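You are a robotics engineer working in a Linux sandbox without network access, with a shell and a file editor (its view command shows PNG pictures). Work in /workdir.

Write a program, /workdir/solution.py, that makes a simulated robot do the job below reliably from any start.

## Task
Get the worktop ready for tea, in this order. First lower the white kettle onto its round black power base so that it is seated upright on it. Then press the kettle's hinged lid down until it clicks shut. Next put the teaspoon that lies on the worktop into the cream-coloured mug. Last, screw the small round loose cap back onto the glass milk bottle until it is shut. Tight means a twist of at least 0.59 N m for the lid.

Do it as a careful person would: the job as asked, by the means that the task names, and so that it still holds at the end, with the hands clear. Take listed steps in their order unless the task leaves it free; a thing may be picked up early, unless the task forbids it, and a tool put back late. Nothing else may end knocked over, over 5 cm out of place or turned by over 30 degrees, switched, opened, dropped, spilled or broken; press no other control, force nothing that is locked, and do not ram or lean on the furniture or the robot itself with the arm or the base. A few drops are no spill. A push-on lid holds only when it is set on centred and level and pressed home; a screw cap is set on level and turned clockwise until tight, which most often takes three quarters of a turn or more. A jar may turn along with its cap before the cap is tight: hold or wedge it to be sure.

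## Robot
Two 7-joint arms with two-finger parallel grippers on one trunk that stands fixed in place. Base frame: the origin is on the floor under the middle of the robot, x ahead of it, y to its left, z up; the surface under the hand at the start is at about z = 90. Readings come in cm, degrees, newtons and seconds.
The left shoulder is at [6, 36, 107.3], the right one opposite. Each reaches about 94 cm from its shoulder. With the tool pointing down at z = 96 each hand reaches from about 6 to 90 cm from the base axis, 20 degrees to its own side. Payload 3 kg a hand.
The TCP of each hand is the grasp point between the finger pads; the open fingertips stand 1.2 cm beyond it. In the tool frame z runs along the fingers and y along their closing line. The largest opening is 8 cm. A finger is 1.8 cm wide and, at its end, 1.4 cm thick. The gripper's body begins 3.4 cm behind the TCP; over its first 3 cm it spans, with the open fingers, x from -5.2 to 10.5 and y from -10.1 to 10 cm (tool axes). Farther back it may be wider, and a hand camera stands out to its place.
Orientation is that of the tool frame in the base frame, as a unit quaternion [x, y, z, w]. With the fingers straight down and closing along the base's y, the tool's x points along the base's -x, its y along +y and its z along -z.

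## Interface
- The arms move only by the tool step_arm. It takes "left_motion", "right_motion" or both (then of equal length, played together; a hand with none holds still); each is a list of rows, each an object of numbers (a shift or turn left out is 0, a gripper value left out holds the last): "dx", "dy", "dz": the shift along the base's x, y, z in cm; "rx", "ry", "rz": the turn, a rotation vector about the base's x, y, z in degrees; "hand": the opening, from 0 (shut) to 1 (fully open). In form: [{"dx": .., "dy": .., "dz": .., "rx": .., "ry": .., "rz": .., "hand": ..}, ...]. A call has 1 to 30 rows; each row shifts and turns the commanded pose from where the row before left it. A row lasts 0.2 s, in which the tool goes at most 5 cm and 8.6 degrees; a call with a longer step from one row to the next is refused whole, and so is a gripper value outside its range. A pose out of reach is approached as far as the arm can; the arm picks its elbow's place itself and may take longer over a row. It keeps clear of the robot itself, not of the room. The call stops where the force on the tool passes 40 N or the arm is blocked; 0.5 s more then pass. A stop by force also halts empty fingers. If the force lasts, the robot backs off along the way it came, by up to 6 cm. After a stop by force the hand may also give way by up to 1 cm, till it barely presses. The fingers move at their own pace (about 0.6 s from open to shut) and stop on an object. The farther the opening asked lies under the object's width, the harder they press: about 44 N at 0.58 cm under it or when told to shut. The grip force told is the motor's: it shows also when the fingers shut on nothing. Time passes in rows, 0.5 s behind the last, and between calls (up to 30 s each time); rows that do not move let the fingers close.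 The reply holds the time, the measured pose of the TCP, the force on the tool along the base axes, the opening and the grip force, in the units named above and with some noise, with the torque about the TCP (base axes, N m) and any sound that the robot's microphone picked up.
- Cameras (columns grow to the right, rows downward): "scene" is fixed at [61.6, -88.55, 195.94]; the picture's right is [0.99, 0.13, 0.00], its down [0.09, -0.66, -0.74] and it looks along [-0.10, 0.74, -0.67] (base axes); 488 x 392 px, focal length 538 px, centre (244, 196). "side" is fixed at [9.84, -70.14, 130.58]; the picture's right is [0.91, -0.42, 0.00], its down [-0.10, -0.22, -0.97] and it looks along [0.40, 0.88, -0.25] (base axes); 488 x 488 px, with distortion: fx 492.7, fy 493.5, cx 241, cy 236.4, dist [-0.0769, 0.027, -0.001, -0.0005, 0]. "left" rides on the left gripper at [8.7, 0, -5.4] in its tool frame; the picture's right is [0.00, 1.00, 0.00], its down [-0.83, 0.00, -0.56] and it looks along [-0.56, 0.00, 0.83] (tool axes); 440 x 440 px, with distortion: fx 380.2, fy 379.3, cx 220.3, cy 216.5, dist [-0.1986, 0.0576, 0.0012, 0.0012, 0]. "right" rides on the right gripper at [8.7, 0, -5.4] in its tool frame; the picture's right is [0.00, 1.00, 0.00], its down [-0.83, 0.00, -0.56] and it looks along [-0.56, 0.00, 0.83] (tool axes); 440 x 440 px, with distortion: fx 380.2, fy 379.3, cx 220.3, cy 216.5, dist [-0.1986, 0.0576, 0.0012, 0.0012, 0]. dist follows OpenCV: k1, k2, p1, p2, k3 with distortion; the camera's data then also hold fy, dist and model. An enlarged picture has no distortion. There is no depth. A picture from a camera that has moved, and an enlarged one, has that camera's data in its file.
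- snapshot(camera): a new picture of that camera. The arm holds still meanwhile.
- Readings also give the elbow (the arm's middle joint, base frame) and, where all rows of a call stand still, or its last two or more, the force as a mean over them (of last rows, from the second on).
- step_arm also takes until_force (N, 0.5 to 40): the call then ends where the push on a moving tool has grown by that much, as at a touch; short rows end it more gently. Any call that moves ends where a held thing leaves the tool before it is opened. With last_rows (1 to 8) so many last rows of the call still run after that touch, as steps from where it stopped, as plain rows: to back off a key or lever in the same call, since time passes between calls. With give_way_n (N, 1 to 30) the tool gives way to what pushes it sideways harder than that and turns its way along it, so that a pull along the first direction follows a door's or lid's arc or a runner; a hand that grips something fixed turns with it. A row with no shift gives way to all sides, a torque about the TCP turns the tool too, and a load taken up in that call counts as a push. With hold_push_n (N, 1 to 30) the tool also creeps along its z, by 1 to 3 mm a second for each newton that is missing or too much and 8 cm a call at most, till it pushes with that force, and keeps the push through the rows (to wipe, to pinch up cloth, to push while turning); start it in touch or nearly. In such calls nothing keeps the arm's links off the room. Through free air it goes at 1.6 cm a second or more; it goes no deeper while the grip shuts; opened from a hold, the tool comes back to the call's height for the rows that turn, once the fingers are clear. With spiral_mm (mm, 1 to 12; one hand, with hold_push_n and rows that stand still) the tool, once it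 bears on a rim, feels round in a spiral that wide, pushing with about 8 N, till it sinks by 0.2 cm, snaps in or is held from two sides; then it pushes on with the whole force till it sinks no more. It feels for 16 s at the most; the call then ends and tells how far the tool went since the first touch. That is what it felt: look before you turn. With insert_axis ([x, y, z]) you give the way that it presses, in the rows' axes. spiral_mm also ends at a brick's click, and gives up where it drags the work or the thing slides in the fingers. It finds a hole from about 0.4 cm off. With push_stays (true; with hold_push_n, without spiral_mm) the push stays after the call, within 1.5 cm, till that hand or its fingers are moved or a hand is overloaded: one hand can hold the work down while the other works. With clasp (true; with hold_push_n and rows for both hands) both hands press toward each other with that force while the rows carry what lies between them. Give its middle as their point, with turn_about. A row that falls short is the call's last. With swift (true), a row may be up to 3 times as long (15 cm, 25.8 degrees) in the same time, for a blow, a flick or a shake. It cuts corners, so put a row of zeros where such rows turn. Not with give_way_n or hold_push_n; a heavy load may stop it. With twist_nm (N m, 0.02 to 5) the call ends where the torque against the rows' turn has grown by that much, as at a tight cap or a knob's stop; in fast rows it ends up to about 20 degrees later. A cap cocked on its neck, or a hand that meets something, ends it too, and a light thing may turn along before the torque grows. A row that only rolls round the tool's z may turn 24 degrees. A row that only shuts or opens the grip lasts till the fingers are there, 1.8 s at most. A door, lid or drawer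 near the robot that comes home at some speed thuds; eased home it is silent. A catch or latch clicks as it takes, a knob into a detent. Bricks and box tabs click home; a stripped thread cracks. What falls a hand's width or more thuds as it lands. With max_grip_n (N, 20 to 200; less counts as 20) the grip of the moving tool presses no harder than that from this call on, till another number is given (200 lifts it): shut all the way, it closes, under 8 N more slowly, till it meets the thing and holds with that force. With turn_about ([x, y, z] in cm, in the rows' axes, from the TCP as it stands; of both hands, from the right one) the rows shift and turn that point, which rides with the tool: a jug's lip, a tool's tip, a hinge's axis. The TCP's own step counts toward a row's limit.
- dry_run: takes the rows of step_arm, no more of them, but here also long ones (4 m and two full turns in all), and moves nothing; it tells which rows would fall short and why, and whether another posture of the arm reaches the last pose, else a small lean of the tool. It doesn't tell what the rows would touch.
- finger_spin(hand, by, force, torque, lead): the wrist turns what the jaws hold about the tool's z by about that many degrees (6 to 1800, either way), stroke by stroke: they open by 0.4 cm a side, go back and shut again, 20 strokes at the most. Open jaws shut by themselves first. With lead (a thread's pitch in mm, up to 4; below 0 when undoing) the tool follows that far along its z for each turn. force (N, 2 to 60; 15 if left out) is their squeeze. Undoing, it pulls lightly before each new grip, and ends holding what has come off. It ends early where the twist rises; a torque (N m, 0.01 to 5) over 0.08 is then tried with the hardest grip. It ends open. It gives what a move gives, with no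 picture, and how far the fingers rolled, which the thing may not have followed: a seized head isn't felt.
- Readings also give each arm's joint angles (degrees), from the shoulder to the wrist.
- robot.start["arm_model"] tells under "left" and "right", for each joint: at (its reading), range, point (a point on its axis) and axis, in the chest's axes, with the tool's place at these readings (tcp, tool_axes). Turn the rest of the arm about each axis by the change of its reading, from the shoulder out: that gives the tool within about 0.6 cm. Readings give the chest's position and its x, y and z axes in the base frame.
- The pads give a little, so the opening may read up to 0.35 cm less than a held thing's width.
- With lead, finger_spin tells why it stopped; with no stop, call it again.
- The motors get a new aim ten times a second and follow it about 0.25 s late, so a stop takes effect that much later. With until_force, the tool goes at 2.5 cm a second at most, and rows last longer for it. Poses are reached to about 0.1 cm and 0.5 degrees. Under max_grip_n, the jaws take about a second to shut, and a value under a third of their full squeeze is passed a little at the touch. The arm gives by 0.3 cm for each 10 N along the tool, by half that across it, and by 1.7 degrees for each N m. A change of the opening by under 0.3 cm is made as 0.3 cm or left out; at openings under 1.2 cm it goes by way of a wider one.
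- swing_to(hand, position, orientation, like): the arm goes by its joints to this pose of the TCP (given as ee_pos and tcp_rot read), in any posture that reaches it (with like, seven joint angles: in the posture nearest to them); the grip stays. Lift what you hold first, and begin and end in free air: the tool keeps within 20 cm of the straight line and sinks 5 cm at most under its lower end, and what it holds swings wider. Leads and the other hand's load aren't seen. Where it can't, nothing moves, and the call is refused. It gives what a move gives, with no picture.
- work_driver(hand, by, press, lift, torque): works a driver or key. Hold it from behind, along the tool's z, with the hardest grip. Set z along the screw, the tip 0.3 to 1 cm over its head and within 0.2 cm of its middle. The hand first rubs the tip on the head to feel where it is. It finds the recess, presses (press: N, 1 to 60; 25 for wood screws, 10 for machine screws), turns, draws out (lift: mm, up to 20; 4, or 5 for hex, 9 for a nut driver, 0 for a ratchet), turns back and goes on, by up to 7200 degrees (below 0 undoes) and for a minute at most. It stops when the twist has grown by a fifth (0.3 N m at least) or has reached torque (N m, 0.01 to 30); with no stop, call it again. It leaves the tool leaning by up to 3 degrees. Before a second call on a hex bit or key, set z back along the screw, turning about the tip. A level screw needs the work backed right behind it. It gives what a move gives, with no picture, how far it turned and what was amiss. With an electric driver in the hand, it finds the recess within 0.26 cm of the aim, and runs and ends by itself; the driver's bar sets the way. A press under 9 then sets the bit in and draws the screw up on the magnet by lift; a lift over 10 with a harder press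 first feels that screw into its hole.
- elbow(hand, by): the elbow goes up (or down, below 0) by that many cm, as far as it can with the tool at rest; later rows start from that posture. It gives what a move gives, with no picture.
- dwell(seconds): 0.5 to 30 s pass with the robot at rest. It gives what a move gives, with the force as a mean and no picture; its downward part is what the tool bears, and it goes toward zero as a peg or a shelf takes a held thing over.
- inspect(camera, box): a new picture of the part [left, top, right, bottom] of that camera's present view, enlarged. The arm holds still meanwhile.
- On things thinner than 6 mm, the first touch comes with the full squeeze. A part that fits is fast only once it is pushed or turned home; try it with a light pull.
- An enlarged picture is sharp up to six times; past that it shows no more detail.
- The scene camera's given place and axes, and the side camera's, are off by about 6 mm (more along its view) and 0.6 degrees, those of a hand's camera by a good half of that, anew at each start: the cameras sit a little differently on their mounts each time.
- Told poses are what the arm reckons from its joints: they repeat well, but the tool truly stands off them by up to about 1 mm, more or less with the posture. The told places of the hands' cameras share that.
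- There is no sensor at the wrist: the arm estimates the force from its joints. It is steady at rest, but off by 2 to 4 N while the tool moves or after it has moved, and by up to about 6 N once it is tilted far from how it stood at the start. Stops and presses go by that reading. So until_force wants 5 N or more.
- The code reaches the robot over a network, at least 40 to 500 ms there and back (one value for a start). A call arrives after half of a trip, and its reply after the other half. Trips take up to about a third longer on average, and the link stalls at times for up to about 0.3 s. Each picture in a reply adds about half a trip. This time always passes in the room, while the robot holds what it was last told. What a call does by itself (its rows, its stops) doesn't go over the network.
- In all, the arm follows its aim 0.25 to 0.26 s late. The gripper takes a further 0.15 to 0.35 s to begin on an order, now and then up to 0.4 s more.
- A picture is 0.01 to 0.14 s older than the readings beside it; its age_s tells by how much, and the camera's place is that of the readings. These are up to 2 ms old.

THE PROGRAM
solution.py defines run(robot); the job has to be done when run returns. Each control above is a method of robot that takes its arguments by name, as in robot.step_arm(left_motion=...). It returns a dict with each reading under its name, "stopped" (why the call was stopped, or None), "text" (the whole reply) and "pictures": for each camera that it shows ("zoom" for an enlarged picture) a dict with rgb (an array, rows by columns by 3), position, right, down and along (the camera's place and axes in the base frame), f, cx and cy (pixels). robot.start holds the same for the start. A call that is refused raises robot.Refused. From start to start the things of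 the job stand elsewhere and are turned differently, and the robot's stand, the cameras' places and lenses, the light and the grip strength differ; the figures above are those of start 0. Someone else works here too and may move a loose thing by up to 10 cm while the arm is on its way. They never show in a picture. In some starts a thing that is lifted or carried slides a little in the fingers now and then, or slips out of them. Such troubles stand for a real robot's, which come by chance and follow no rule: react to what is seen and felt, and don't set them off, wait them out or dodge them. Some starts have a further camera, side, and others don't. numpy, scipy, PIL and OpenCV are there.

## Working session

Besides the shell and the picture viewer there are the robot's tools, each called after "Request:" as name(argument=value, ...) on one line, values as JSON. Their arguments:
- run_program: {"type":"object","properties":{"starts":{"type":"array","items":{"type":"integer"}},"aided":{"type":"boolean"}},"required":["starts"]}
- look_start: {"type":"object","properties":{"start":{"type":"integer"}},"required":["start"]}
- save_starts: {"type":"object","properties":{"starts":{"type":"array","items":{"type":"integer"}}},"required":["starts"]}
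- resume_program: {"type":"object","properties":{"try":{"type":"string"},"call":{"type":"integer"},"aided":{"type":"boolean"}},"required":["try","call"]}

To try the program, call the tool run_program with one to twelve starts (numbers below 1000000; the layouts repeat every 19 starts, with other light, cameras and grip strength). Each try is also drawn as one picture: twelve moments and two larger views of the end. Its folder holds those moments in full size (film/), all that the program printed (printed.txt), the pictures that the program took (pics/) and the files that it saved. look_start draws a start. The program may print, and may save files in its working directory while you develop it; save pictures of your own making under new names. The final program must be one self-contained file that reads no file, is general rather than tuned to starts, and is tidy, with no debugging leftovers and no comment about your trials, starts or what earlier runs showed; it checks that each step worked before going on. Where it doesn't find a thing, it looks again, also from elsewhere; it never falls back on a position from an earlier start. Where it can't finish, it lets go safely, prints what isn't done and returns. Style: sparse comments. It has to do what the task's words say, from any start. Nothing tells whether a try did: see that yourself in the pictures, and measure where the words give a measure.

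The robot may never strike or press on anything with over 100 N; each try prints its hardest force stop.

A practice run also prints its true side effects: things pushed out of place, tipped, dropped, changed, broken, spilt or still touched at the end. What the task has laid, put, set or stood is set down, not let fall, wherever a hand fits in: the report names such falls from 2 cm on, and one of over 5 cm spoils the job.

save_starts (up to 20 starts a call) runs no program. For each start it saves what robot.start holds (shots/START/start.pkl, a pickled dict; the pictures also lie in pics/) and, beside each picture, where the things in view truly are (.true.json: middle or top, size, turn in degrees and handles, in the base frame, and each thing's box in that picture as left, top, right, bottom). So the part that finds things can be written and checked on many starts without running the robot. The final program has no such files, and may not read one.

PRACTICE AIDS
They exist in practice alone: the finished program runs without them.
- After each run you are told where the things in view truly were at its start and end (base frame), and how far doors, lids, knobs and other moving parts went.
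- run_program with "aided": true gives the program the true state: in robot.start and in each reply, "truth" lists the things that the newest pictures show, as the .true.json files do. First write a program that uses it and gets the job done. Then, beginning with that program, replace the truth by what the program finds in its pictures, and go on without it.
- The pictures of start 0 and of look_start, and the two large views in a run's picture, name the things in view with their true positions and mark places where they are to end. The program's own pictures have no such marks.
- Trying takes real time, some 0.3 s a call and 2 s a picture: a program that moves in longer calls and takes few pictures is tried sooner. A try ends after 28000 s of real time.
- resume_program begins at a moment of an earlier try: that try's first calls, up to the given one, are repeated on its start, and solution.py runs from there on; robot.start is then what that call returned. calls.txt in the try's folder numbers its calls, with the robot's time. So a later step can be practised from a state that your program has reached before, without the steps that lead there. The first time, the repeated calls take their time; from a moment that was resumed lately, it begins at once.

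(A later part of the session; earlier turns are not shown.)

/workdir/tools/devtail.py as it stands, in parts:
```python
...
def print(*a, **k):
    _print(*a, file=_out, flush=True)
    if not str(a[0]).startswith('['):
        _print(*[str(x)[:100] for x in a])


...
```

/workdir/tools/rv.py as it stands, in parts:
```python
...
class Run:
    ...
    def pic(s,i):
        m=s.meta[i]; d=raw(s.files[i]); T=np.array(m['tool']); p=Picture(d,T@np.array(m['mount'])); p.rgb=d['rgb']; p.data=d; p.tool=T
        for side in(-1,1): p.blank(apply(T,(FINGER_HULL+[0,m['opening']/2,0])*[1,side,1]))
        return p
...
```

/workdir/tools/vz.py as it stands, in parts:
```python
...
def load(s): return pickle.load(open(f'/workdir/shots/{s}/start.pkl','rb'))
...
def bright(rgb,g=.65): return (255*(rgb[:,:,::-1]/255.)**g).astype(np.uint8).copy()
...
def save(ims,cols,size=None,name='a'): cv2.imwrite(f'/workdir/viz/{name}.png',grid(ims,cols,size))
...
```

```bash
cd /workdir; cat tools/devtail.py tools/rv.py tools/vz.py tools/lg.sh tools/build.sh; ls runs | tail -30
```

```text
# ================================================================ development only
import json as _json, time as _time, traceback as _tb
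np.set_printoptions(precision=2, suppress=True, linewidth=220)
_NAMES = {'kettle': 'kettle', 'base': 'kettle base', 'mug': 'mug', 'spoon': 'teaspoon', 'bottle': 'glass milk bottle', 'cap': 'lid', 'timer': 'kitchen timer'}
_T, _META, _STATE = {}, [], {'n': 0, 'tag': '', 't': 0, 'k': None, 'calls': 0}


def _wanted(t):
    if t['name'] == 'lid':
        return t['size'][0] < 6
    if t['name'] == 'mug':
        return bool(_STATE['k']) and norm(apply(inv(_STATE['k'].room), np.array(t['centre']))[:2] - [-16.4, -68.6]) > 5
    return True


def _true(name):
    t = _T.get(_NAMES.get(name))
    if t is None:
        return None
    c = np.array(t.get('centre', t.get('top')), float)
    y = t.get('yaw', 0)
    c[2] = t['foot_top_z'][0] if 'foot_top_z' in t else c[2] - 1.7
    return upright(c - {'kettle': 3.1, 'mug': 1.9}.get(name, 0) * heading(y), y)


def _err(k, name, pose):
    t = _true(name)
    if t is None or pose is None:
        return 'at %s' % (None if pose is None else np.r_[place(pose), yaw_of(pose)])
    return 'err %s yaw %.1f tilt %s%s' % (place(pose) - place(t), wrap(yaw_of(pose) - yaw_of(t)) * k.kinds[name].turns, _T[_NAMES[name]].get('tilt'), ' XXX' if norm(level(place(pose) - place(t))) > 1.5 else '')


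_out, _print = open('log.txt', 'w'), print


def print(*a, **k):
    _print(*a, file=_out, flush=True)
    if not str(a[0]).startswith('['):
        _print(*[str(x)[:100] for x in a])


def _log(*a):
    print('[%5.1f #%d p%d]' % (_STATE['t'], _STATE['calls'], _STATE['n']), *a, flush=True)


def _patch(cls, name):
    def deco(f):
        old = getattr(cls, name)
        setattr(cls, name, lambda self, *a, **k: f(old, self, *a, **k))
    return deco


@_patch(Rig, 'call')
def _(old, self, name, **k):
    _STATE['calls'] += 1
    r = old(self, name, **k)
    _STATE['t'] = r.get('t', _STATE['t'])
    for t in filter(_wanted, r.get('truth') or []):
        p = _T.get(t['name'])
        if p and 'now' in t and abs(t['now'] - p['now']) > 1:
            _log('   truth:', t['name'], p['now'], '->', t['now'])
        if p and t['name'] in _NAMES.values() and norm(np.subtract(t.get('centre', t.get('top')), p.get('centre', p.get('top')))) > 1 and name == 'snapshot':
            _log('   truth: moved', t['name'], p.get('centre', p.get('top')), '->', t.get('centre', t.get('top')), t.get('yaw'), t.get('tilt'))
        _T[t['name']] = t
    if (r.get('stopped') and not (k.get('until_force') and 'as much as was asked' in r['stopped'] and len(_STATE.get('down', '')))) or r.get('heard'):
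        _log('   ', name, 'stopped:', (r.get('stopped') or '')[:110], 'heard:', r.get('heard'))
    return r


@_patch(Rig, 'snapshot')
def _(old, self, hand):
    p = old(self, hand)
    tool = self.pose(hand)
    k = _STATE['k']
    _STATE['n'] += 1
    _META.append(dict(hand=hand, tool=tool.tolist(), mount=self.mounts[hand].tolist(), opening=self.opening(hand), tag=_STATE['tag'], t=_STATE['t'],
                      truth=self.read.get('truth'), at={n: v.tolist() for n, v in k.at.items()} if k else {}, room=k.room.tolist() if k else None))
    return p


@_patch(Kitchen, '__init__')
def _(old, self, rig):
    old(self, rig)
    _STATE['k'] = self
    for t in filter(_wanted, rig.robot.start.get('truth') or []):
        _T[t['name']] = t
    _STATE['k'] = self
    _log('room', place(self.room), yaw_of(self.room))


@_patch(Kitchen, 'survey')
def _(old, self, *a):
    _STATE['tag'] = 'survey'
    r = old(self, *a)
    _log('surveyed; room', place(self.room), yaw_of(self.room), r)
    _STATE['tag'] = ''
    return r


@_patch(Kitchen, 'locate')
def _(old, self, name, *a, **k):
    _STATE['tag'] = 'locate ' + name
    try:
        return old(self, name, *a, **k)
    finally:
        _STATE['tag'] = ''


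_find, _like = find, likeness


def likeness(*a, **k):
    _STATE['like'] = _like(*a, **k)
    return _STATE['like']


def find(chart, kind, *a, **k):
    pose, score = _find(chart, kind, *a, **k)
    K = _STATE['k']
    name = next((n for n in K.kinds if K.kinds[n] is kind), None)
    _log('find', name, '%.2f' % score, _err(K, name, pose))
    return pose, score


@_patch(Kitchen, 'confirm')
def _(old, self, name, picture):
    _META[-1]['tag'] = 'confirm ' + name
    before = _err(self, name, self.at.get(name))
    try:
        pose = old(self, name, picture)
        _log('confirm', name, '%.2f' % _STATE['like'], _err(self, name, pose))
    except Trouble:
        _log('confirm', name, '%.2f' % _STATE['like'], 'FAILED; expected', before)
        raise
    return pose


_sih, _sim, _marked = spoon_in_hand, spoon_in_mug, marked


def spoon_in_hand(picture, tool, held, rolled):
    _META[-1]['tag'] = 'inhand'
    h, score = _sih(picture, tool, held, rolled)
    t = _T.get('teaspoon')
    _log('spoon_in_hand %.2f' % score, 'rolled', rolled, 'pitch %.0f' % norm(turn_between(held, h)), 'shift', place(h) - place(held),
         'centre', apply(tool @ inv(h), [0, 0, 0.7]), t and (t['centre'], t.get('tilt')))
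    return h, score


def spoon_in_mug(picture, mug):
    _META[-1]['tag'] = 'inmug'
    score = _sim(picture, mug)
    _log('spoon_in_mug %.2f' % score)
    return score


def marked(pictures, marks, poses, room):
    r = _marked(pictures, marks, poses, room)
    if _STATE.get('step') == 'shut_lid':
        _log('lid marked %.2f' % r)
    return r


@_patch(Tea, 'cap_is_held')
def _(old, self, picture, cap):
    _META[-1]['tag'] = 'capheld'
    t = _T.get('lid')
    _log('cap_is_held', np.array([likeness([picture], KINDS["cap"], lifted(cap, -s), []) for s in np.arange(0, 0.9, 0.1)]), _err(self, 'cap', cap))
    return old(self, picture, cap)


@_patch(Tea, 'screw')
def _(old, self, hand, sweep):
    _STATE['tw'] = []
    try:
        r = old(self, hand, sweep)
        _log('screwed %.2f' % r, 'sweep', sweep, 'z %.2f' % place(self.rig.pose(hand))[2])
        return r
    finally:
        _log('twists', _STATE['tw'])


@_patch(Rig, 'twist')
def _(old, self, hand):
    _STATE['tw'].append(old(self, hand))
    return old(self, hand)


@_patch(Rig, 'weight')
def _(old, self, hand):
    t = _T.get(_NAMES[_STATE['carry']])
    _STATE['legs'].append('%.0f:%.1f/%.2f%s' % (10 * (place(self.pose(hand))[2] - _STATE['z']), old(self, hand), self.opening(hand), '/%d' % t.get('tilt', 0) if self.read.get('truth') and t else ''))
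    return old(self, hand)


@_patch(Kitchen, 'reach')
def _(old, self, hand, plans, *a):
    p = old(self, hand, plans, *a)
    if p.score:
        _log('reach', hand, 'n', len(plans), 'score %.1f' % p.score, p.posture.round(), 'off %.1f' % np.abs(self.rig.joints(hand) - p.posture).max())
    return p


@_patch(Rig, 'grip')
def _(old, self, hand, opening, *a):
    w = old(self, hand, opening, *a)
    if opening == 0:
        _STATE['z'] = place(self.pose(hand))[2]
        _log('grip', hand, self.opening(hand), self.read[hand + '_finger_force'], place(self.pose(hand)))
    return w


@_patch(Porter, 'set_down')
def _(old, self, hand, *a, **k):
    _STATE['down'] = 'x'
    r = old(self, hand, *a, **k)
    _STATE['down'] = ''
    _log('set_down', hand, '%.2f' % r, self.rig.read[hand + '_force'], self.rig.read[hand + '_wrist_torque'], self.rig.opening(hand))
    return r


@_patch(Porter, 'carry')
def _(old, self, hand, name, plans, *a, **k):
    if plans:
        t = plans[0].track
        _log('carry', name, hand, 'from', place(t[0]), 'yaw', yaw_of(t[[0, -1]]).round(), 'to', place(t[-1]), 'lift %.1f %.1f' % (place(t[1])[2] - TOP, place(t)[:, 2].max() - TOP), 'open', plans[0].grasp.opening)
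    _STATE['carry'], _STATE['legs'] = name, []
    try:
        return old(self, hand, name, plans, *a, **k)
    finally:
        _log('legs', *_STATE['legs'])


for _n in ('seat_kettle', 'shut_lid', 'put_spoon', 'cap_bottle', 'return_bottle', 'stand_clear'):
    def _wrap(n):
        old = getattr(Tea, n)

        def step(self, *a):
            _log('=====', n)
            _STATE['step'] = n
            try:
                return old(self, *a)
            except Trouble as e:
                _log('TROUBLE', e)
                raise
        step.__name__, step.__doc__ = n, old.__doc__
        setattr(Tea, n, step)
    _wrap(_n)


_run = run


def run(robot):
    try:
        _run(robot)
    finally:
        _log('end; cpu %.0f' % _time.process_time())
        _json.dump(_META, open('meta.json', 'w'))
import sys; sys.path.insert(0,'/workdir/tools')
from vz import *
import os
def run_dir(r,s=None): return glob.glob(f'/workdir/runs/{int(r):03d}_start{"*" if s is None else s}')[0]
class Run:
    def __init__(s,r,st=None):
        s.dir=run_dir(r,st); s.meta=json.load(open(s.dir+'/meta.json')); s.start=int(s.dir.split('start')[1])
        s.files=sorted(f for f in glob.glob(s.dir+'/pics/*.png') if not os.path.basename(f).startswith('000_'))[-len(s.meta):]
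        s.room=np.array(s.meta[-1]['room']) if s.meta[-1]['room'] else None
    def pic(s,i):
        m=s.meta[i]; d=raw(s.files[i]); T=np.array(m['tool']); p=Picture(d,T@np.array(m['mount'])); p.rgb=d['rgb']; p.data=d; p.tool=T
        for side in(-1,1): p.blank(apply(T,(FINGER_HULL+[0,m['opening']/2,0])*[1,side,1]))
        return p
    def things(s,i):
        th={}
        for m in s.meta[:i+1]:
            for t in m['truth'] or []:
                if wanted(t,s.room): th[t['name']]=t
        return th
    def truth(s,i): return true_poses(s.things(i))
    def at(s,i): return {n:np.array(v) for n,v in s.meta[i]['at'].items()}
    def tagged(s,t): return [i for i,m in enumerate(s.meta) if m['tag']==t]
def show(p,items,k=1,label=''):
    im=cv2.resize(bright(p.rgb),None,fx=k,fy=k,interpolation=cv2.INTER_CUBIC)
    for kind,pose in items:
        pts,_=traced(p,kind.outline,pose,[(pose,kind.solid)]); overlay(None,p.pixels(apply(pose,pts)),k,im=im)
    cv2.putText(im,label,(4,16),0,0.55,(0,255,255),1); return im
def wanted(t,room):
    if t['name']=='lid': return t['size'][0]<6
    if t['name']=='mug': return norm(apply(inv(room),np.array(t['centre']))[:2]-[-16.4,-68.6])>4
    return True
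import sys; sys.path.insert(0,'/workdir/tools')
from core import *
from grid import grid
import pickle,json,glob,time
np.set_printoptions(precision=2,suppress=True,linewidth=200)
def load(s): return pickle.load(open(f'/workdir/shots/{s}/start.pkl','rb'))
def truth(s):
    th={}
    for f in glob.glob(f'/workdir/shots/{s}/pics/*.true.json'):
        for t in json.load(open(f))['things']: th[t['name']]=t
    return th
def raw(path):
    p=json.load(open(path[:-4]+'.json')); p['rgb']=cv2.imread(path)[:,:,::-1].copy(); return p
def bright(rgb,g=.65): return (255*(rgb[:,:,::-1]/255.)**g).astype(np.uint8).copy()
def overlay(rgb,pix,k=2,col=(0,255,0),im=None):
    if im is None: im=cv2.resize(bright(rgb),None,fx=k,fy=k,interpolation=cv2.INTER_CUBIC)
    for u in pix.reshape(-1,2): cv2.circle(im,tuple(((u+.5)*k*16-8).astype(int).tolist()),8,col,-1,cv2.LINE_AA,4)
    return im
def save(ims,cols,size=None,name='a'): cv2.imwrite(f'/workdir/viz/{name}.png',grid(ims,cols,size))
TIMER={0:(69,48),1:(69,53),2:(64,58),3:(69,53),4:(64,48),6:(69,48),7:(74,48),8:(69,53),9:(69,53),10:(69,48),11:(74,48),12:(74,53),13:(74,48),14:(69,53),16:(64,48),17:(64,48),18:(69,53)}
def true_room(s):
    s%=19
    return (upright([44,124.2,90],45) if s in(5,15) else upright([TIMER[s][0]+40.5,TIMER[s][1]+7.5,90],0))@frame([0,1.4,0])
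def tool(d,h): return frame(d[h+'_ee_pos'],Rotation.from_quat(d[h+'_tcp_rot']).as_matrix())
def startpics(d):
    out=[]
    for h in HANDS:
        data=d['pictures'][h]; T=tool(d,h); m=true_mount(data,inv(T)@camera_pose(data),8); p=Picture(data,T@m); p.rgb=data['rgb']
        for s in(-1,1): p.blank(apply(T,(FINGER_HULL+[0,4,0])*[1,s,1]))
        out.append(p)
    for c in('scene','side'):
        if c in d['pictures']: data=d['pictures'][c]; p=Picture(data,camera_pose(data)); p.rgb=data['rgb']; out.append(p)
    return out
def plane(p,F,axes,ur,vr,ppc,step=2,at=(0,0,0)):
    U,V=np.meshgrid(np.arange(ur[0],ur[1],1/ppc),np.arange(vr[1],vr[0],-1/ppc))
    P=np.zeros(U.shape+(3,))+at; P[...,axes[0]]=U; P[...,axes[1]]=V
    m=p.pixels(apply(F,P)).astype(np.float32); im=bright(cv2.remap(p.rgb,m,None,cv2.INTER_CUBIC)); o=im.copy()
    for a in np.arange(np.ceil(ur[0]/step)*step,ur[1]+.01,step):
        x=int(round((a-ur[0])*ppc)); cv2.line(o,(x,0),(x,o.shape[0]),(0,255,255),1); cv2.putText(im,'%g'%a,(x+1,10),0,0.35,(255,255,0),1)
    for a in np.arange(np.ceil(vr[0]/step)*step,vr[1]+.01,step):
        y=int(round((vr[1]-a)*ppc)); cv2.line(o,(0,y),(o.shape[1],y),(0,255,255),1); cv2.putText(im,'%g'%a,(0,y-1),0,0.35,(255,255,0),1)
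    return cv2.addWeighted(im,0.82,o,0.18,0)

NAMES={'kettle':'kettle','base':'kettle base','mug':'mug','spoon':'teaspoon','bottle':'glass milk bottle','cap':'lid','timer':'kitchen timer'}
def true_poses(th,room=None):
    out={}
    for n,k in NAMES.items():
        if k not in th: continue
        t=th[k]; c=np.array(t.get('centre',t.get('top')),float); y=t.get('yaw',0)
        c[2]=t['foot_top_z'][0] if 'foot_top_z' in t else c[2]-1.7
        out[n]=upright(c-{'kettle':3.1,'mug':1.9}.get(n,0)*heading(y),y)
    if room is not None:
        out.setdefault('cap',room@frame([-54.5,-73.9,0])); out.setdefault('timer',room@frame([-40.5,-8.9,0])); out['basin']=room@frame([-28,-93.2,0]); out['scale']=room@frame([-34.3,-41.9,0])
    return out
#!/bin/bash
# lg.sh run start [extra exclusion regex]
f=$(ls -d /workdir/runs/$(printf %03d $1)_start$2)/log.txt
grep -vE "reach |find (basin|scale|timer)|truth: moved mug|^[a-z_]+: ${3:+|$3}" $f | sed -E 's/; the commanded.*heard/ heard/; s/  +/ /g' | cut -c1-${W:-200}
#!/bin/bash
# build.sh final | dev | truth
cd /workdir; cat src/*.py > solution.py
if [ "$1" != final ]; then cat tools/devtail.py >> solution.py; echo "OVERRIDE = $([ "$1" = truth ] && echo True || echo False)" >> solution.py; fi
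[ -n "$2" ] && cat $2 >> solution.py
python3 -c "import ast;ast.parse(open('solution.py').read())" && wc -l solution.py
007_start0
008_start4
009_start4
010_start4
011_start4
012_start18
013_start18
014_start18
015_start7
016_start0
017_start0
018_start1
018_start10
018_start2
018_start3
018_start4
018_start5
018_start6
018_start7
018_start8
018_start9
019_start4
020_start7
021_start7
022_start7
023_start3
024_start4
025_start0
025_start4
025_start7
```

```bash
cd /workdir; W=330 tools/lg.sh 25 0 "find " | sed -n '/put_spoon/,$p' | head -70
```

```text
[206.4 #86 p16] ===== put_spoon
[245.1 #105 p21] surveyed; room [109.63 57.09 90. ] 0.045070341448627815 None
[274.9 #118 p24] confirm spoon 0.41 err [-0.03 -0.08 0. ] yaw 0.3 tilt 0
[283.7 #120 p24] set_down right -0.08 [1.6, 0.1, 0.2] [0.03, 0.0, 0.01] 3.0
[286.7 #122 p24] grip right 0.7 43.9 [ 44.98 -13.52 91.59]
[297.9 #127 p25] spoon_in_hand 0.40 rolled False pitch 0 shift [0.2 0. 0. ] centre [ 40.72 11.22 109.32] ([40.8, 11.2, 109.2], 72)
[305.2 #130 p26] confirm mug 0.19 FAILED; expected err [-0.1 -0.06 0. ] yaw -5.6 tilt 0
[325.2 #135 p26] step_arm stopped: stopped in row 20 (right hand): the force on the tool changed by as much as was asked heard: None
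[332.6 #137 p26] TROUBLE the mug is no longer where it was
[332.6 #137 p26] ===== put_spoon
[369.7 #156 p31] surveyed; room [109.48 56.64 90. ] 0.045070341448627815 None
[399.3 #169 p34] confirm spoon 0.53 err [ 0.03 -0.12 0. ] yaw 0.5 tilt 0
[408.1 #171 p34] set_down right -0.06 [1.3, -1.2, -0.2] [0.16, -0.02, -0.07] 3.0
[411.3 #173 p34] grip right 0.67 44.1 [ 44.86 -14.03 91.62]
[422.4 #178 p35] spoon_in_hand 0.49 rolled False pitch 0 shift [0.2 0. 0. ] centre [ 40.62 11.3 109.35] ([40.7, 11.3, 109.2], 71)
[429.7 #181 p36] confirm mug 0.21 FAILED; expected err [-0. 0.14 0. ] yaw -0.3 tilt 0
[449.5 #186 p36] step_arm stopped: stopped in row 20 (right hand): the force on the tool changed by as much as was asked heard: None
[456.8 #188 p36] TROUBLE the mug is no longer where it was
[456.8 #188 p36] ===== put_spoon
[492.0 #207 p41] surveyed; room [109.48 56.99 90. ] 0.045070341448627815 None
[521.8 #222 p44] confirm spoon 0.53 err [-0.05 -0.13 0. ] yaw 0.9 tilt 0
[529.7 #224 p44] set_down right -0.08 [0.1, -1.2, 0.5] [0.36, 0.03, -0.14] 2.98
[532.9 #226 p44] grip right 0.67 44.2 [ 44.81 -14.07 91.59]
[544.6 #231 p45] spoon_in_hand 0.41 rolled False pitch 2 shift [0.2 0. 0. ] centre [ 40.69 10.82 109.48] ([40.8, 10.8, 109.4], 75)
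[551.9 #234 p46] confirm mug 0.36 err [-0.12 -0.02 0. ] yaw -0.5 tilt 0
[555.5 #235 p46] set_down right 0.10 [0.3, -1.3, 1.0] [0.12, -0.01, -0.2] 0.67
[573.4 #244 p47] spoon_in_mug 0.23
[573.4 #244 p47] ===== cap_bottle
[609.3 #263 p52] surveyed; room [109.48 56.84 90. ] 0.09281682437619643 None
[623.0 #271 p54] carry bottle right from [71.69 1.63 90. ] yaw [0. 0.] to [59.18 -2.41 90. ] lift 1.3 1.3 open 7.0
[646.6 #276 p55] confirm bottle 0.51 err [0.02 0.05 0. ] yaw -0.0 tilt 0
[651.8 #279 p56] confirm bottle 0.53 err [0.02 0.05 0. ] yaw -0.0 tilt 0
[658.2 #281 p56] grip right 4.32 43.4 [ 71.67 1.59 106.06]
[669.1 #286 p56] set_down right 0.03 [1.2, -2.2, -4.2] [0.03, 0.23, 0.26] 4.32
[673.7 #288 p56] legs 12:9.9/4.32/0 14:9.6/4.32/0 13:8.5/4.32/0 12:8.1/4.32/1
[688.0 #295 p57] confirm bottle 0.51 err [ 0.03 -0.23 0. ] yaw -0.0 tilt 0
[693.2 #298 p58] confirm bottle 0.49 err [ 0.01 -0.18 0. ] yaw -0.0 tilt 0
[698.2 #300 p58] grip left 7.06 43.7 [59.11 -1.99 96.25]
[706.0 #305 p59] confirm cap 0.51 err [-0.03 -0.02 0. ] yaw 0.0 tilt 0
[713.8 #307 p59] set_down right -0.09 [0.6, -0.6, 1.8] [0.4, 0.1, 0.01] 6.53
[717.3 #309 p59] grip right 4.25 44.1 [ 54.98 -16.99 91.36]
[730.0 #316 p61] cap_is_held [0.58 0.45 0.31 0.21 0.26 0.14 0.13 0.02 0.02] err [ 0.15 0.01 -0.02] yaw 0.0 tilt 0
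[730.0 #316 p61] confirm bottle 0.56 err [ 0.03 -0.13 0. ] yaw -0.0 tilt 0
[736.1 #318 p61] set_down right 0.33 [1.3, 0.0, -0.3] [0.09, 0.1, -0.06] 4.25
[741.1 #321 p61] grip right 4.22 44.0 [ 59.21 -2.61 109.81]
[769.8 #335 p61] grip right 4.2 43.7 [ 59.41 -3.02 109.43]
[812.2 #358 p61] step_arm stopped: stopped in row 3 (right hand): the held thing left the tool heard: None
[812.2 #358 p61] grip right 0.0 33.8 [ 60. -4.54 108.94]
[844.7 #374 p61] grip right 0.0 30.4 [ 60.9 -6.54 105.93]
[873.6 #388 p61] grip right 0.0 33.5 [ 61.33 -6.52 104.65]
[902.7 #402 p61] grip right 0.0 33.9 [ 61.76 -6.54 104.67]
[914.8 #409 p61] screwed 0.83 sweep 160 z 104.63
[914.8 #409 p61] twists [-0.07, -0.03, -0.04, -0.01, -0.1, -0.01, -0.07, -0.16, -0.17, -0.18, -0.15, -0.03, 0.02, -0.2, -0.15, -0.23, 0.21, 0.38, 0.53, 0.62, 0.63, 0.68, 0.77, 0.49, 0.28, 0.36, 0.67, 0.72, 0.62, 0.61, 0.4, -0.1, -0.01, -0.14, -0.13, -0.05, -0.09, -0.05, 0.11, 0.02, 0.12, 0.0, 0.06, -0.01, 0.09, -0.01, -0.01, -0.
[927.0 #413 p61] ===== return_bottle
[965.6 #434 p66] surveyed; room [109.48 56.99 90. ] 0.09281682437619643 None
[972.8 #438 p67] carry bottle right from [59.12 -1.84 90. ] yaw [0. 0.] to [71.61 1.53 90. ] lift 1.3 1.3 open 7.0
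[981.5 #443 p68] confirm bottle 0.58 err [-0. 0.01 0. ] yaw -0.0 tilt 0
[986.7 #446 p69] confirm bottle 0.58 err [-0.03 0.01 0. ] yaw -0.0 tilt 0
[992.4 #448 p69] grip right 4.34 44.1 [ 59.28 -1.72 106.02]
[1003.0 #453 p69] set_down right 0.01 [-0.3, -2.4, -4.3] [0.22, 0.18, 0.08] 4.34
[1007.6 #455 p69] legs 13:9.5/4.34/0 13:8.1/4.34/0 13:8.9/4.34/0 13:8.6/4.34/0
[1016.5 #460 p70] ===== stand_clear
All done.
[1018.9 #461 p70] end; cpu 121
```

```bash
cd /workdir; W=250 tools/lg.sh 25 4 "find (kettle|base|bottle|cap|mug)" | head -90
```

```text
[ 3.4 #4 p2] room [104.72 56.05 90. ] -0.2864788975654117
[ 3.4 #4 p2] ===== seat_kettle
[ 19.5 #19 p7] find spoon 0.52 err [-0.07 -0.16 0. ] yaw 0.3 tilt 0
[ 34.1 #21 p7] surveyed; room [104.97 56.2 90. ] -0.33422538049298034 None
[ 42.8 #27 p9] carry kettle left from [40.2 30.48 90. ] yaw [ 38. -103.] to [89.35 36.39 91.7 ] lift 1.3 3.7 open 4.6
[ 55.1 #31 p10] confirm kettle 0.62 err [-0.42 0.1 0. ] yaw -1.5 tilt 0
[ 59.3 #34 p11] confirm kettle 0.56 err [-0.42 0.1 0. ] yaw -1.5 tilt 0
[ 65.0 #36 p11] grip left 2.49 45.9 [ 47.49 35.93 107.96]
[ 92.0 #49 p11] set_down left -0.13 [-1.1, -4.2, -5.9] [-0.29, -0.18, 0.5] 2.44
[ 96.5 #51 p11] legs 13:8.5/2.49/1 13:9.6/2.49/0 13:10.7/2.49/0 12:10.4/2.49/0 14:11.1/2.46/2 13:11.0/2.46/2 13:11.6/2.44/1 34:10.7/2.44/1 37:11.2/2.44/2 37:11.5/2.44/2 36:8.9/2.44/1 37:12.3/2.44/2
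[101.9 #55 p12] ===== shut_lid
[105.5 #56 p12] grip left 0.0 35.5 [ 66.97 23.99 129.18]
[112.0 #58 p12] truth: kettle lid 82.0 -> -0.0
[112.0 #58 p12] step_arm stopped: heard: click
[117.6 #62 p13] lid marked 1.00
[125.4 #65 p13] step_arm stopped: stopped in row 18 (left hand): the force on the tool changed by as much as was asked heard: None
[126.5 #66 p13] ===== put_spoon
[149.6 #84 p18] find spoon 0.40 err [-0.12 -0.12 0. ] yaw -0.8 tilt 0
[160.6 #86 p18] surveyed; room [104.47 55.95 90. ] -0.0954929658551373 None
[170.8 #94 p20] find spoon 0.58 err [-0.13 -0.07 0. ] yaw -0.9 tilt 0
[188.5 #101 p21] confirm spoon 0.42 err [ 0.04 -0.01 0. ] yaw -0.3 tilt 0
[195.6 #103 p21] set_down right -0.08 [-0.4, 0.9, 0.0] [-0.16, 0.06, 0.02] 3.04
[198.1 #105 p21] grip right 0.69 45.6 [42.83 -6.41 91.41]
[201.7 #106 p21] step_arm stopped: stopped in row 7 (right hand): the held thing left the tool heard: None
[205.8 #108 p21] TROUBLE the spoon does not come free
[205.8 #108 p21] ===== put_spoon
[225.3 #125 p26] find spoon 0.54 err [-0.36 0.2 0.4 ] yaw 0.4 tilt 18
[236.9 #127 p26] surveyed; room [104.17 56.4 90. ] 0.09549296585513709 None
[246.4 #135 p28] find spoon 0.51 err [-0.01 0.05 0.4 ] yaw -1.8 tilt 18
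[260.7 #142 p29] confirm spoon 0.31 err [-0.16 0.01 0.4 ] yaw -2.4 tilt 18
[268.0 #144 p29] set_down right -0.08 [-0.9, 1.4, -0.2] [-0.34, -0.15, 0.02] 3.0
[270.5 #146 p29] grip right 0.65 46.0 [43.93 -5.52 91.4 ]
[281.8 #151 p30] spoon_in_hand 0.45 rolled True pitch 88 shift [-1. 0. 0.] centre [ 48.85 12.34 111.57] ([47.8, 8.2, 109.0], 100)
[289.3 #155 p30] swing_to stopped: stopped (right hand): the held thing left the tool heard: None
[291.8 #157 p30] TROUBLE the right arm left its way: stopped (right hand): the held thing left the tool; the commanded pose is now the measured one
[291.8 #157 p30] ===== put_spoon
[312.5 #174 p35] find spoon 0.04 err [51.63 11.77 -0.9 ] yaw -84.4 tilt 58 XXX
[336.7 #189 p40] find spoon 0.10 err [35.34 21.94 -0.8 ] yaw 98.2 tilt 59 XXX
[360.8 #204 p45] find spoon 0.15 err [-17.56 -57.98 -0.9 ] yaw 32.7 tilt 58 XXX
[373.4 #207 p45] surveyed; room [104.52 56.35 90. ] -0.14323944878270595 None
[378.8 #213 p47] spoon_in_mug 0.15
[382.1 #216 p48] spoon_in_mug 0.09
[385.1 #219 p49] spoon_in_mug 0.07
[385.1 #219 p49] TROUBLE the spoon is not in the mug
[385.1 #219 p49] ===== put_spoon
[406.8 #236 p54] find spoon 0.10 err [33.09 24.43 -0.9 ] yaw 65.6 tilt 59 XXX
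[429.0 #251 p59] find spoon 0.06 err [52.4 48.5 -0.9] yaw -61.8 tilt 59 XXX
[447.7 #264 p63] find spoon 0.13 err [34.39 22.38 -0.9 ] yaw 90.6 tilt 59 XXX
[460.4 #267 p63] surveyed; room [104.32 56.5 90. ] 0.04774648292756841 None
[470.1 #276 p66] TROUBLE the mug is no longer where it was
[470.1 #276 p66] ===== put_spoon
[488.3 #292 p71] find spoon 0.09 err [55.04 24.05 -0.9 ] yaw -160.0 tilt 59 XXX
[511.6 #307 p76] find spoon 0.13 err [53.69 15.54 -0.9 ] yaw 21.6 tilt 58 XXX
[538.3 #324 p81] find spoon 0.03 err [ 53.55 -33.35 -0.9 ] yaw -89.8 tilt 58 XXX
[549.0 #326 p81] surveyed; room [104.37 55.95 90. ] -0.04774648292756876 None
[559.2 #335 p84] spoon_in_mug 0.19
[562.0 #338 p85] spoon_in_mug 0.09
[565.1 #341 p86] spoon_in_mug 0.13
[565.1 #341 p86] TROUBLE the spoon is not in the mug
[565.1 #341 p86] ===== put_spoon
[581.1 #355 p90] find spoon 0.24 err [-17.08 -14.58 -0.9 ] yaw 32.8 tilt 59 XXX
[603.5 #370 p95] find spoon 0.19 err [-16.81 -6.62 -0.9 ] yaw -146.4 tilt 59 XXX
[625.5 #385 p100] find spoon 0.18 err [-17.07 -5.74 -0.9 ] yaw -162.8 tilt 58 XXX
[639.4 #389 p100] surveyed; room [104.32 56.85 90. ] 0.33422538049297995 None
[651.6 #401 p104] spoon_in_mug 0.11
[654.4 #404 p105] spoon_in_mug 0.05
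[657.1 #407 p106] spoon_in_mug 0.01
[657.1 #407 p106] TROUBLE the spoon is not in the mug
[657.1 #407 p106] ===== put_spoon
[676.1 #423 p111] find spoon 0.22 err [49.85 18.51 -0.9 ] yaw -79.3 tilt 58 XXX
[700.0 #438 p116] find spoon 0.05 err [52.65 48.34 -0.9 ] yaw -58.0 tilt 59 XXX
[720.3 #453 p121] find spoon 0.06 err [35.49 21.67 -1. ] yaw 81.1 tilt 58 XXX
[733.5 #455 p121] surveyed; room [104.41 56.75 90. ] 0.2387324146378428 None
[741.0 #461 p123] spoon_in_mug 0.11
[743.8 #464 p124] spoon_in_mug 0.15
[747.3 #467 p125] spoon_in_mug 0.06
[747.3 #467 p125] TROUBLE the spoon is not in the mug
[747.3 #467 p125] ===== put_spoon
[769.8 #485 p130] find spoon 0.17 err [38.51 19.55 -0.9 ] yaw -73.3 tilt 59 XXX
[791.5 #500 p135] find spoon 0.09 err [49.55 18.03 -0.9 ] yaw -68.9 tilt 59 XXX
[814.8 #515 p140] find spoon 0.13 err [50.06 18.07 -0.9 ] yaw -78.0 tilt 58 XXX
[829.4 #519 p140] surveyed; room [104.51 56.4 90. ] -0.14323944878270595 None
[838.7 #528 p143] TROUBLE the mug is no longer where it was
[838.7 #528 p143] ===== return_bottle
[838.7 #528 p143] ===== stand_clear
Not done: put the teaspoon into the mug; screw the cap onto the bottle
[841.5 #529 p143] end; cpu 175
```

```bash
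cd /workdir; grep -n "def screw" -A48 old/sol_018.py | head -120
```

```text
1437:    def screw(self, hand, start, sweep):
1438-        """Turns the cap in strokes from the tool pose start, until the wrist feels that it is tight."""
1439-        rig, axis = self.rig, frame(place(self.at["bottle"]))
1440-        twists, strain = [], 0
1441-        for _ in range(int(900 // sweep) + 1):
1442-            turned = 0
1443-            while turned < sweep - 3:
1444-                easy = len(twists) < 4 or max(twists[-3:]) - np.median(twists[:8]) < 0.25
1445-                step = min(15 if easy else 5, sweep - turned)
1446-                goal = axis @ upright((0, 0, 0), -step) @ inv(axis) @ rig.pose(hand)
1447-                rig.move(hand, goal, 1, 5 if easy else 2.5, **({"hold_push_n": 6} if easy else {}))
1448-                turned, strain = turned + step, strain + step * (not easy)
1449-                twists.append(rig.read[hand + "_wrist_torque"][2])
1450-                print("twist", turned, twists[-1], place(rig.pose(hand)), rig.opening(hand), rig.read[hand + "_force"])
1451-                if twists[-1] - np.median(twists[:8]) > TIGHT + 0.25 or strain > 90:
1452-                    return max(twists) - np.median(twists[:8])
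1453-            rig.grip(hand, 5.6)
1454-            rig.move(hand, axis @ upright((0, 0, 0), np.linspace(0, sweep, 9)[1:]) @ inv(axis) @ rig.pose(hand), 1, 8)
1455-            rig.grip(hand, 0)
1456-        return 0
1457-
1458-    def cap_bottle(self):
1459-        rig = self.rig
1460-        for name in ("cap", "bottle"):
1461-            self.locate(name)
1462-        self.park(*HANDS)
1463-        if self.home is None:
1464-            self.home = self.at["bottle"]
1465-        holder, plan, path, stand, move = self.plan_capping()
1466-        capper = partner(holder)
1467-        if move:
1468-            self.carry(*move, "bottle", 4)
1469-            self.park(capper)
1470-        rig.grip(holder, 8)
1471-        self.reach(holder, [plan])
1472-        tool = shifted(path[-1], place(self.aim(holder, "bottle")) - place(stand))
1473-        self.take(holder, "bottle", tool, Grasp(None, 8, (6.5, 7.6)))
1474-        try:
1475-            paths, plans = self.cap_picks(capper)
1476-            if not plans:
1477-                raise Trouble("there is no way to take the cap")
1478-            grip = inv(self.at["cap"]) @ paths[plans[0].index, -1]
1479-            with self.holding(capper, "cap", Grasp(grip, 6.5, (3.9, 4.6)), plans[:1]) as held:
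1480-                for sweep in (310, 260, 160):
1481-                    paths, plans = self.twists(capper, self.at["bottle"], sweep)
1482-                    if plans:
1483-                        break
1484-                path = paths[self.reach(capper, plans, self.laden(capper, "cap", held)).index]
1485-                self.at["cap"] = rig.pose(capper) @ inv(held)
```

```bash
cd /workdir; ls runs/025_start4 runs/018_start1; for s in 1 6 7; do echo == $s; grep -h "^twist" runs/018_start$s/log.txt runs/018_start$s/printed.txt | head -40 | cut -c1-120; done
```

```text
runs/018_start1:
calls.txt
film
film.png
log.txt
meta.json
pics
printed.txt
solution.py

runs/025_start4:
calls.txt
film
film.png
log.txt
meta.json
pics
printed.txt
solution.py
== 1
twist 15 0.09 [ 44.36  12.98 109.55] 4.26 [0.6, 0.5, 5.4]
twist 30 0.12 [ 44.36  12.97 109.53] 4.26 [0.5, 1.7, 5.9]
twist 45 0.08 [ 44.35  12.99 109.52] 4.26 [1.0, 0.7, 2.4]
twist 60 -0.05 [ 44.36  12.91 109.52] 4.26 [-0.2, 5.1, 6.9]
twist 75 -0.09 [ 44.36  12.98 109.5 ] 4.26 [1.9, 3.3, 5.0]
twist 90 0.02 [ 44.37  12.98 109.49] 4.26 [0.4, 2.7, 5.8]
twist 105 0.01 [ 44.36  12.99 109.47] 4.26 [1.4, 3.1, 4.6]
twist 120 -0.04 [ 44.39  12.97 109.45] 4.26 [-1.3, 2.0, 7.3]
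twist 135 0.0 [ 44.41  12.96 109.44] 4.26 [-0.5, 1.9, 6.0]
twist 150 -0.05 [ 44.42  12.96 109.42] 4.26 [-1.8, 3.0, 7.2]
twist 165 -0.02 [ 44.41  12.96 109.4 ] 4.26 [1.2, 2.0, 7.0]
twist 180 -0.1 [ 44.42  12.95 109.39] 4.26 [0.7, 1.0, 4.5]
twist 195 0.03 [ 44.41  12.95 109.36] 4.26 [-1.6, 1.6, 3.4]
twist 210 -0.09 [ 44.42  12.91 109.34] 4.26 [-0.6, 3.9, 7.3]
twist 225 -0.05 [ 44.37  12.96 109.33] 4.26 [1.6, 1.5, 5.1]
twist 240 0.03 [ 44.41  12.91 109.31] 4.26 [0.5, 0.7, 5.7]
twist 255 0.42 [ 44.34  12.93 109.25] 4.26 [3.9, 0.8, 5.7]
twist 260 0.42 [ 44.27  12.94 109.26] 4.24 [1.6, 3.4, 5.2]
twist 265 0.47 [ 44.3   12.95 109.23] 4.22 [1.3, 2.2, 5.1]
twist 270 0.67 [ 44.31  12.95 109.22] 4.22 [1.5, 1.1, 4.1]
twist 275 0.77 [ 44.29  12.93 109.22] 4.22 [1.0, 1.8, 4.4]
twist 280 0.71 [ 44.27  12.98 109.19] 4.24 [0.7, 3.1, 4.7]
twist 285 0.79 [ 44.25  13.   109.19] 4.26 [-0.8, 2.8, 5.8]
twist 290 0.63 [ 44.24  12.98 109.2 ] 4.26 [0.5, 3.5, 6.6]
twist 295 0.36 [ 44.28  12.99 109.19] 4.24 [1.4, 2.7, 4.7]
twist 300 0.65 [ 44.31  12.96 109.19] 4.22 [4.2, 2.4, 3.9]
twist 305 0.96 [ 44.34  12.99 109.21] 4.22 [1.7, 2.0, 4.4]
== 6
twist 15 -0.02 [ 54.88  21.73 109.65] 4.22 [0.8, -1.7, 6.4]
twist 30 0.02 [ 54.89  21.73 109.63] 4.22 [-2.4, -2.5, 5.8]
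twist 45 -0.04 [ 54.85  21.73 109.61] 4.22 [-1.5, -0.8, 6.2]
twist 60 -0.07 [ 54.81  21.75 109.6 ] 4.22 [-2.3, -0.5, 6.1]
twist 75 -0.05 [ 54.8   21.78 109.59] 4.22 [-1.4, -1.5, 3.1]
twist 90 -0.01 [ 54.83  21.83 109.59] 4.22 [-4.3, -3.0, 7.3]
twist 105 -0.01 [ 54.8   21.86 109.57] 4.22 [-0.7, -4.5, 4.8]
twist 120 0.05 [ 54.79  21.86 109.55] 4.22 [-2.3, 0.7, 7.3]
twist 135 -0.05 [ 54.8   21.93 109.51] 4.22 [-0.8, -3.0, 6.5]
twist 150 -0.01 [ 54.81  21.96 109.49] 4.22 [-2.3, -3.3, 3.3]
twist 165 0.0 [ 54.84  21.97 109.47] 4.22 [-3.0, -2.7, 5.0]
twist 180 0.05 [ 54.89  21.99 109.44] 4.22 [-5.3, -2.1, 3.4]
twist 195 0.14 [ 54.91  21.97 109.42] 4.22 [-4.9, -1.1, 4.9]
twist 210 -0.15 [ 54.94  21.95 109.41] 4.22 [-4.8, -0.6, 2.8]
twist 225 -0.15 [ 54.96  21.95 109.39] 4.22 [-4.9, -0.4, 5.3]
twist 240 0.07 [ 54.99  21.93 109.36] 4.22 [-4.9, -0.9, 6.0]
twist 255 0.48 [ 55.08  21.91 109.36] 4.22 [-5.3, -2.5, 7.8]
twist 260 0.73 [ 55.09  21.88 109.34] 4.25 [-3.5, -0.2, 5.6]
twist 265 0.79 [ 55.13  21.93 109.32] 4.25 [-3.7, -0.9, 3.6]
twist 270 0.68 [ 55.17  21.9  109.31] 4.28 [-1.2, 0.5, 4.6]
twist 275 0.55 [ 55.18  21.84 109.3 ] 4.25 [-2.8, 1.0, 4.7]
twist 280 0.44 [ 55.16  21.87 109.27] 4.25 [-0.7, -0.5, 4.7]
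twist 285 0.73 [ 55.16  21.84 109.25] 4.22 [-0.6, 0.0, 6.2]
twist 290 0.73 [ 55.13  21.76 109.25] 4.22 [-0.7, 0.4, 3.1]
twist 295 0.74 [ 55.15  21.71 109.25] 4.25 [-1.1, 0.3, 2.5]
twist 300 0.54 [ 55.18  21.69 109.25] 4.28 [-2.0, 2.3, 2.7]
twist 305 0.58 [ 55.16  21.66 109.25] 4.25 [-1.5, 1.9, 4.0]
twist 310 0.58 [ 55.17  21.59 109.27] 4.22 [-1.7, 2.0, 1.6]
twist 5 0.72 [ 54.82  21.48 109.24] 4.22 [1.1, -0.3, 1.0]
twist 10 0.86 [ 54.85  21.49 109.23] 4.22 [-0.8, 0.3, -0.5]
== 7
twist 15 0.05 [ 74.61  -8.15 109.6 ] 4.27 [0.3, -1.3, 6.1]
twist 30 0.09 [ 74.6   -8.13 109.58] 4.27 [-1.1, 0.3, 6.6]
twist 45 0.14 [ 74.6   -8.15 109.57] 4.27 [-0.8, 1.5, 7.5]
twist 60 0.14 [ 74.61  -8.13 109.53] 4.27 [-1.1, -0.3, 4.8]
twist 75 0.02 [ 74.58  -8.16 109.52] 4.27 [0.3, 1.9, 5.5]
twist 90 0.04 [ 74.58  -8.11 109.5 ] 4.23 [-1.7, 0.7, 5.5]
twist 105 0.05 [ 74.6   -8.09 109.48] 4.23 [-0.7, 0.5, 5.6]
twist 120 0.16 [ 74.59  -8.13 109.48] 4.23 [0.4, 0.7, 5.7]
twist 135 0.16 [ 74.61  -8.11 109.45] 4.23 [1.2, 1.1, 6.4]
twist 150 0.03 [ 74.61  -8.12 109.43] 4.23 [0.5, 0.8, 4.9]
twist 165 0.1 [ 74.62  -8.08 109.42] 4.23 [-1.0, 0.0, 5.2]
twist 180 0.15 [ 74.63  -8.08 109.4 ] 4.23 [-1.8, 0.7, 5.3]
twist 195 0.15 [ 74.64  -8.09 109.39] 4.23 [-1.1, -0.5, 5.1]
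twist 210 0.12 [ 74.63  -8.09 109.38] 4.23 [0.1, -0.1, 5.6]
twist 225 0.08 [ 74.66  -8.08 109.37] 4.27 [-1.0, 0.2, 4.4]
twist 240 0.12 [ 74.67  -8.09 109.35] 4.27 [-1.0, -1.8, 4.3]
twist 255 0.6 [ 74.63  -8.12 109.29] 4.23 [-0.5, -0.1, 6.4]
twist 260 0.59 [ 74.62  -8.13 109.26] 4.23 [0.2, 0.0, 7.1]
twist 265 0.69 [ 74.6   -8.12 109.24] 4.23 [0.9, -0.3, 6.1]
twist 270 0.8 [ 74.6   -8.14 109.21] 4.23 [0.6, 0.4, 6.6]
twist 275 0.87 [ 74.61  -8.13 109.2 ] 4.23 [-1.0, -2.6, 6.5]
twist 280 0.91 [ 74.63  -8.18 109.18] 4.23 [-1.3, -1.8, 5.9]
```

```bash
cd /workdir; head -c 3000 runs/025_start0/calls.txt | head -20; echo; sed -n '316,345p' runs/025_start0/calls.txt | cut -c1-260
```

```text
1 2.1 s dwell
2 2.6 s snapshot
3 4.3 s dwell
4 4.7 s snapshot
5 7.1 s swing_to
6 8.6 s dwell
7 9.0 s snapshot
8 11.5 s swing_to
9 12.9 s dwell
10 13.3 s snapshot
11 15.7 s swing_to
12 17.1 s dwell
13 17.5 s snapshot
14 19.5 s swing_to
15 20.9 s dwell
16 21.3 s snapshot
17 24.1 s swing_to
18 25.5 s dwell
19 25.9 s snapshot
20 38.9 s swing_to

316 730.4 s snapshot
317 732.9 s step_arm
318 736.1 s step_arm
319 737.9 s step_arm
320 739.2 s step_arm
321 741.1 s step_arm
322 742.9 s step_arm
323 744.6 s step_arm
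324 746.3 s step_arm
325 748.0 s step_arm
326 749.8 s step_arm
327 751.5 s step_arm
328 753.3 s step_arm
329 755.0 s step_arm
330 756.7 s step_arm
331 758.5 s step_arm
332 760.0 s step_arm
333 762.7 s step_arm
334 767.9 s step_arm
335 769.8 s step_arm
336 771.5 s step_arm
337 773.2 s step_arm
338 774.9 s step_arm
339 776.7 s step_arm
340 778.4 s step_arm
341 780.1 s step_arm
342 781.7 s step_arm
343 783.2 s step_arm
344 784.7 s step_arm
345 786.3 s step_arm
```

```bash
cd /workdir; cat tools/data.py; python3 - <<'E'
import json,glob
for f in sorted(glob.glob('runs/*/meta.json')):
    m=json.load(open(f))
    r=[(i,x['tag'],x['opening']) for i,x in enumerate(m) if 0.05<x.get('opening',0)<1.3]
    if r: print(f,r)
E
```

```text
import sys; sys.path.insert(0,'/workdir/tools')
from rv import *
def closeups(name,runs,tags=('locate ','confirm '),tilt=1):
    for r,s in runs:
        R=Run(r,s)
        for i,m in enumerate(R.meta):
            if m['tag'] in [t+name for t in tags]:
                th=R.things(i); T=R.truth(i).get(name)
                if T is None or (th[NAMES[name]].get('tilt') or 0)>tilt: continue
                p=R.pic(i)
                if norm(p.eye-place(T))>70: continue
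                p.id=(s,i+1,m['tag'][:4]); p.th=th; p.R=R; p.i=i
                yield p,T
R18=[(18,s) for s in range(1,11)]
runs/017_start0/meta.json [(17, '', 0.72), (18, 'confirm mug', 0.72)]
runs/018_start1/meta.json [(35, '', 0.63), (36, 'confirm mug', 0.63), (41, 'survey', 0.63), (43, 'locate spoon', 0.63)]
runs/018_start10/meta.json [(20, '', 0.68), (21, 'confirm mug', 0.68)]
runs/018_start2/meta.json [(22, '', 0.67), (23, 'confirm mug', 0.64)]
runs/018_start3/meta.json [(22, '', 0.68), (23, 'confirm mug', 0.68)]
runs/018_start4/meta.json [(28, '', 0.61), (29, 'confirm mug', 0.11)]
runs/018_start5/meta.json [(22, '', 0.7), (31, '', 0.7), (32, 'confirm mug', 0.7)]
runs/018_start6/meta.json [(22, '', 0.7), (23, 'confirm mug', 0.7)]
runs/018_start7/meta.json [(20, '', 0.7), (21, 'confirm mug', 0.7)]
runs/018_start8/meta.json [(22, '', 0.7), (23, 'confirm mug', 0.7)]
runs/018_start9/meta.json [(20, '', 0.72), (21, 'confirm mug', 0.72)]
runs/025_start0/meta.json [(24, 'inhand', 0.7), (25, 'confirm mug', 0.7), (34, 'inhand', 0.67), (35, 'confirm mug', 0.67), (44, 'inhand', 0.67), (45, 'confirm mug', 0.67)]
runs/025_start4/meta.json [(29, 'inhand', 0.12)]
runs/025_start7/meta.json [(20, 'inhand', 0.7), (21, 'confirm mug', 0.7), (30, 'inhand', 0.7), (31, 'confirm mug', 0.7), (40, 'inhand', 0.7), (41, 'confirm mug', 0.7), (50, 'inhand', 0.66), (51, 'confirm mug', 0.66), (60, 'inhand', 0.7), (61, 'confirm mug', 0.7), (70, 'inhand', 0.7), (71, 'confirm mug', 0.7), (80, 'inhand', 0.7), (81, 'confirm mug', 0.7), (90, 'inhand', 0.66), (91, 'confirm mug', 0.66)]
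```

```bash
cd /workdir; cat tools/core.py | tail -5; cat > exp/sih.py <<'E'
import sys; sys.path.insert(0,'/workdir/tools')
from rv import *
L=[(17,0,17),(17,0,18),(18,1,35),(18,1,36),(18,4,28),(18,4,29),(18,5,22),(18,5,31),(25,4,29),(25,0,24),(25,0,25),(25,7,21)]
ims=[]
for r,s,i in L:
    R=Run(r,s); p=R.pic(i); im=bright(p.rgb); cv2.putText(im,str((r,s,i,R.meta[i]['opening'])),(4,16),0,0.55,(0,255,255),1); ims.append(im)
save(ims,4)
E
python3 exp/sih.py
```

```text
import glob
for _f in sorted(glob.glob('/workdir/src/*.py')):
    exec(compile(open(_f).read(),_f,'exec'),globals())
```

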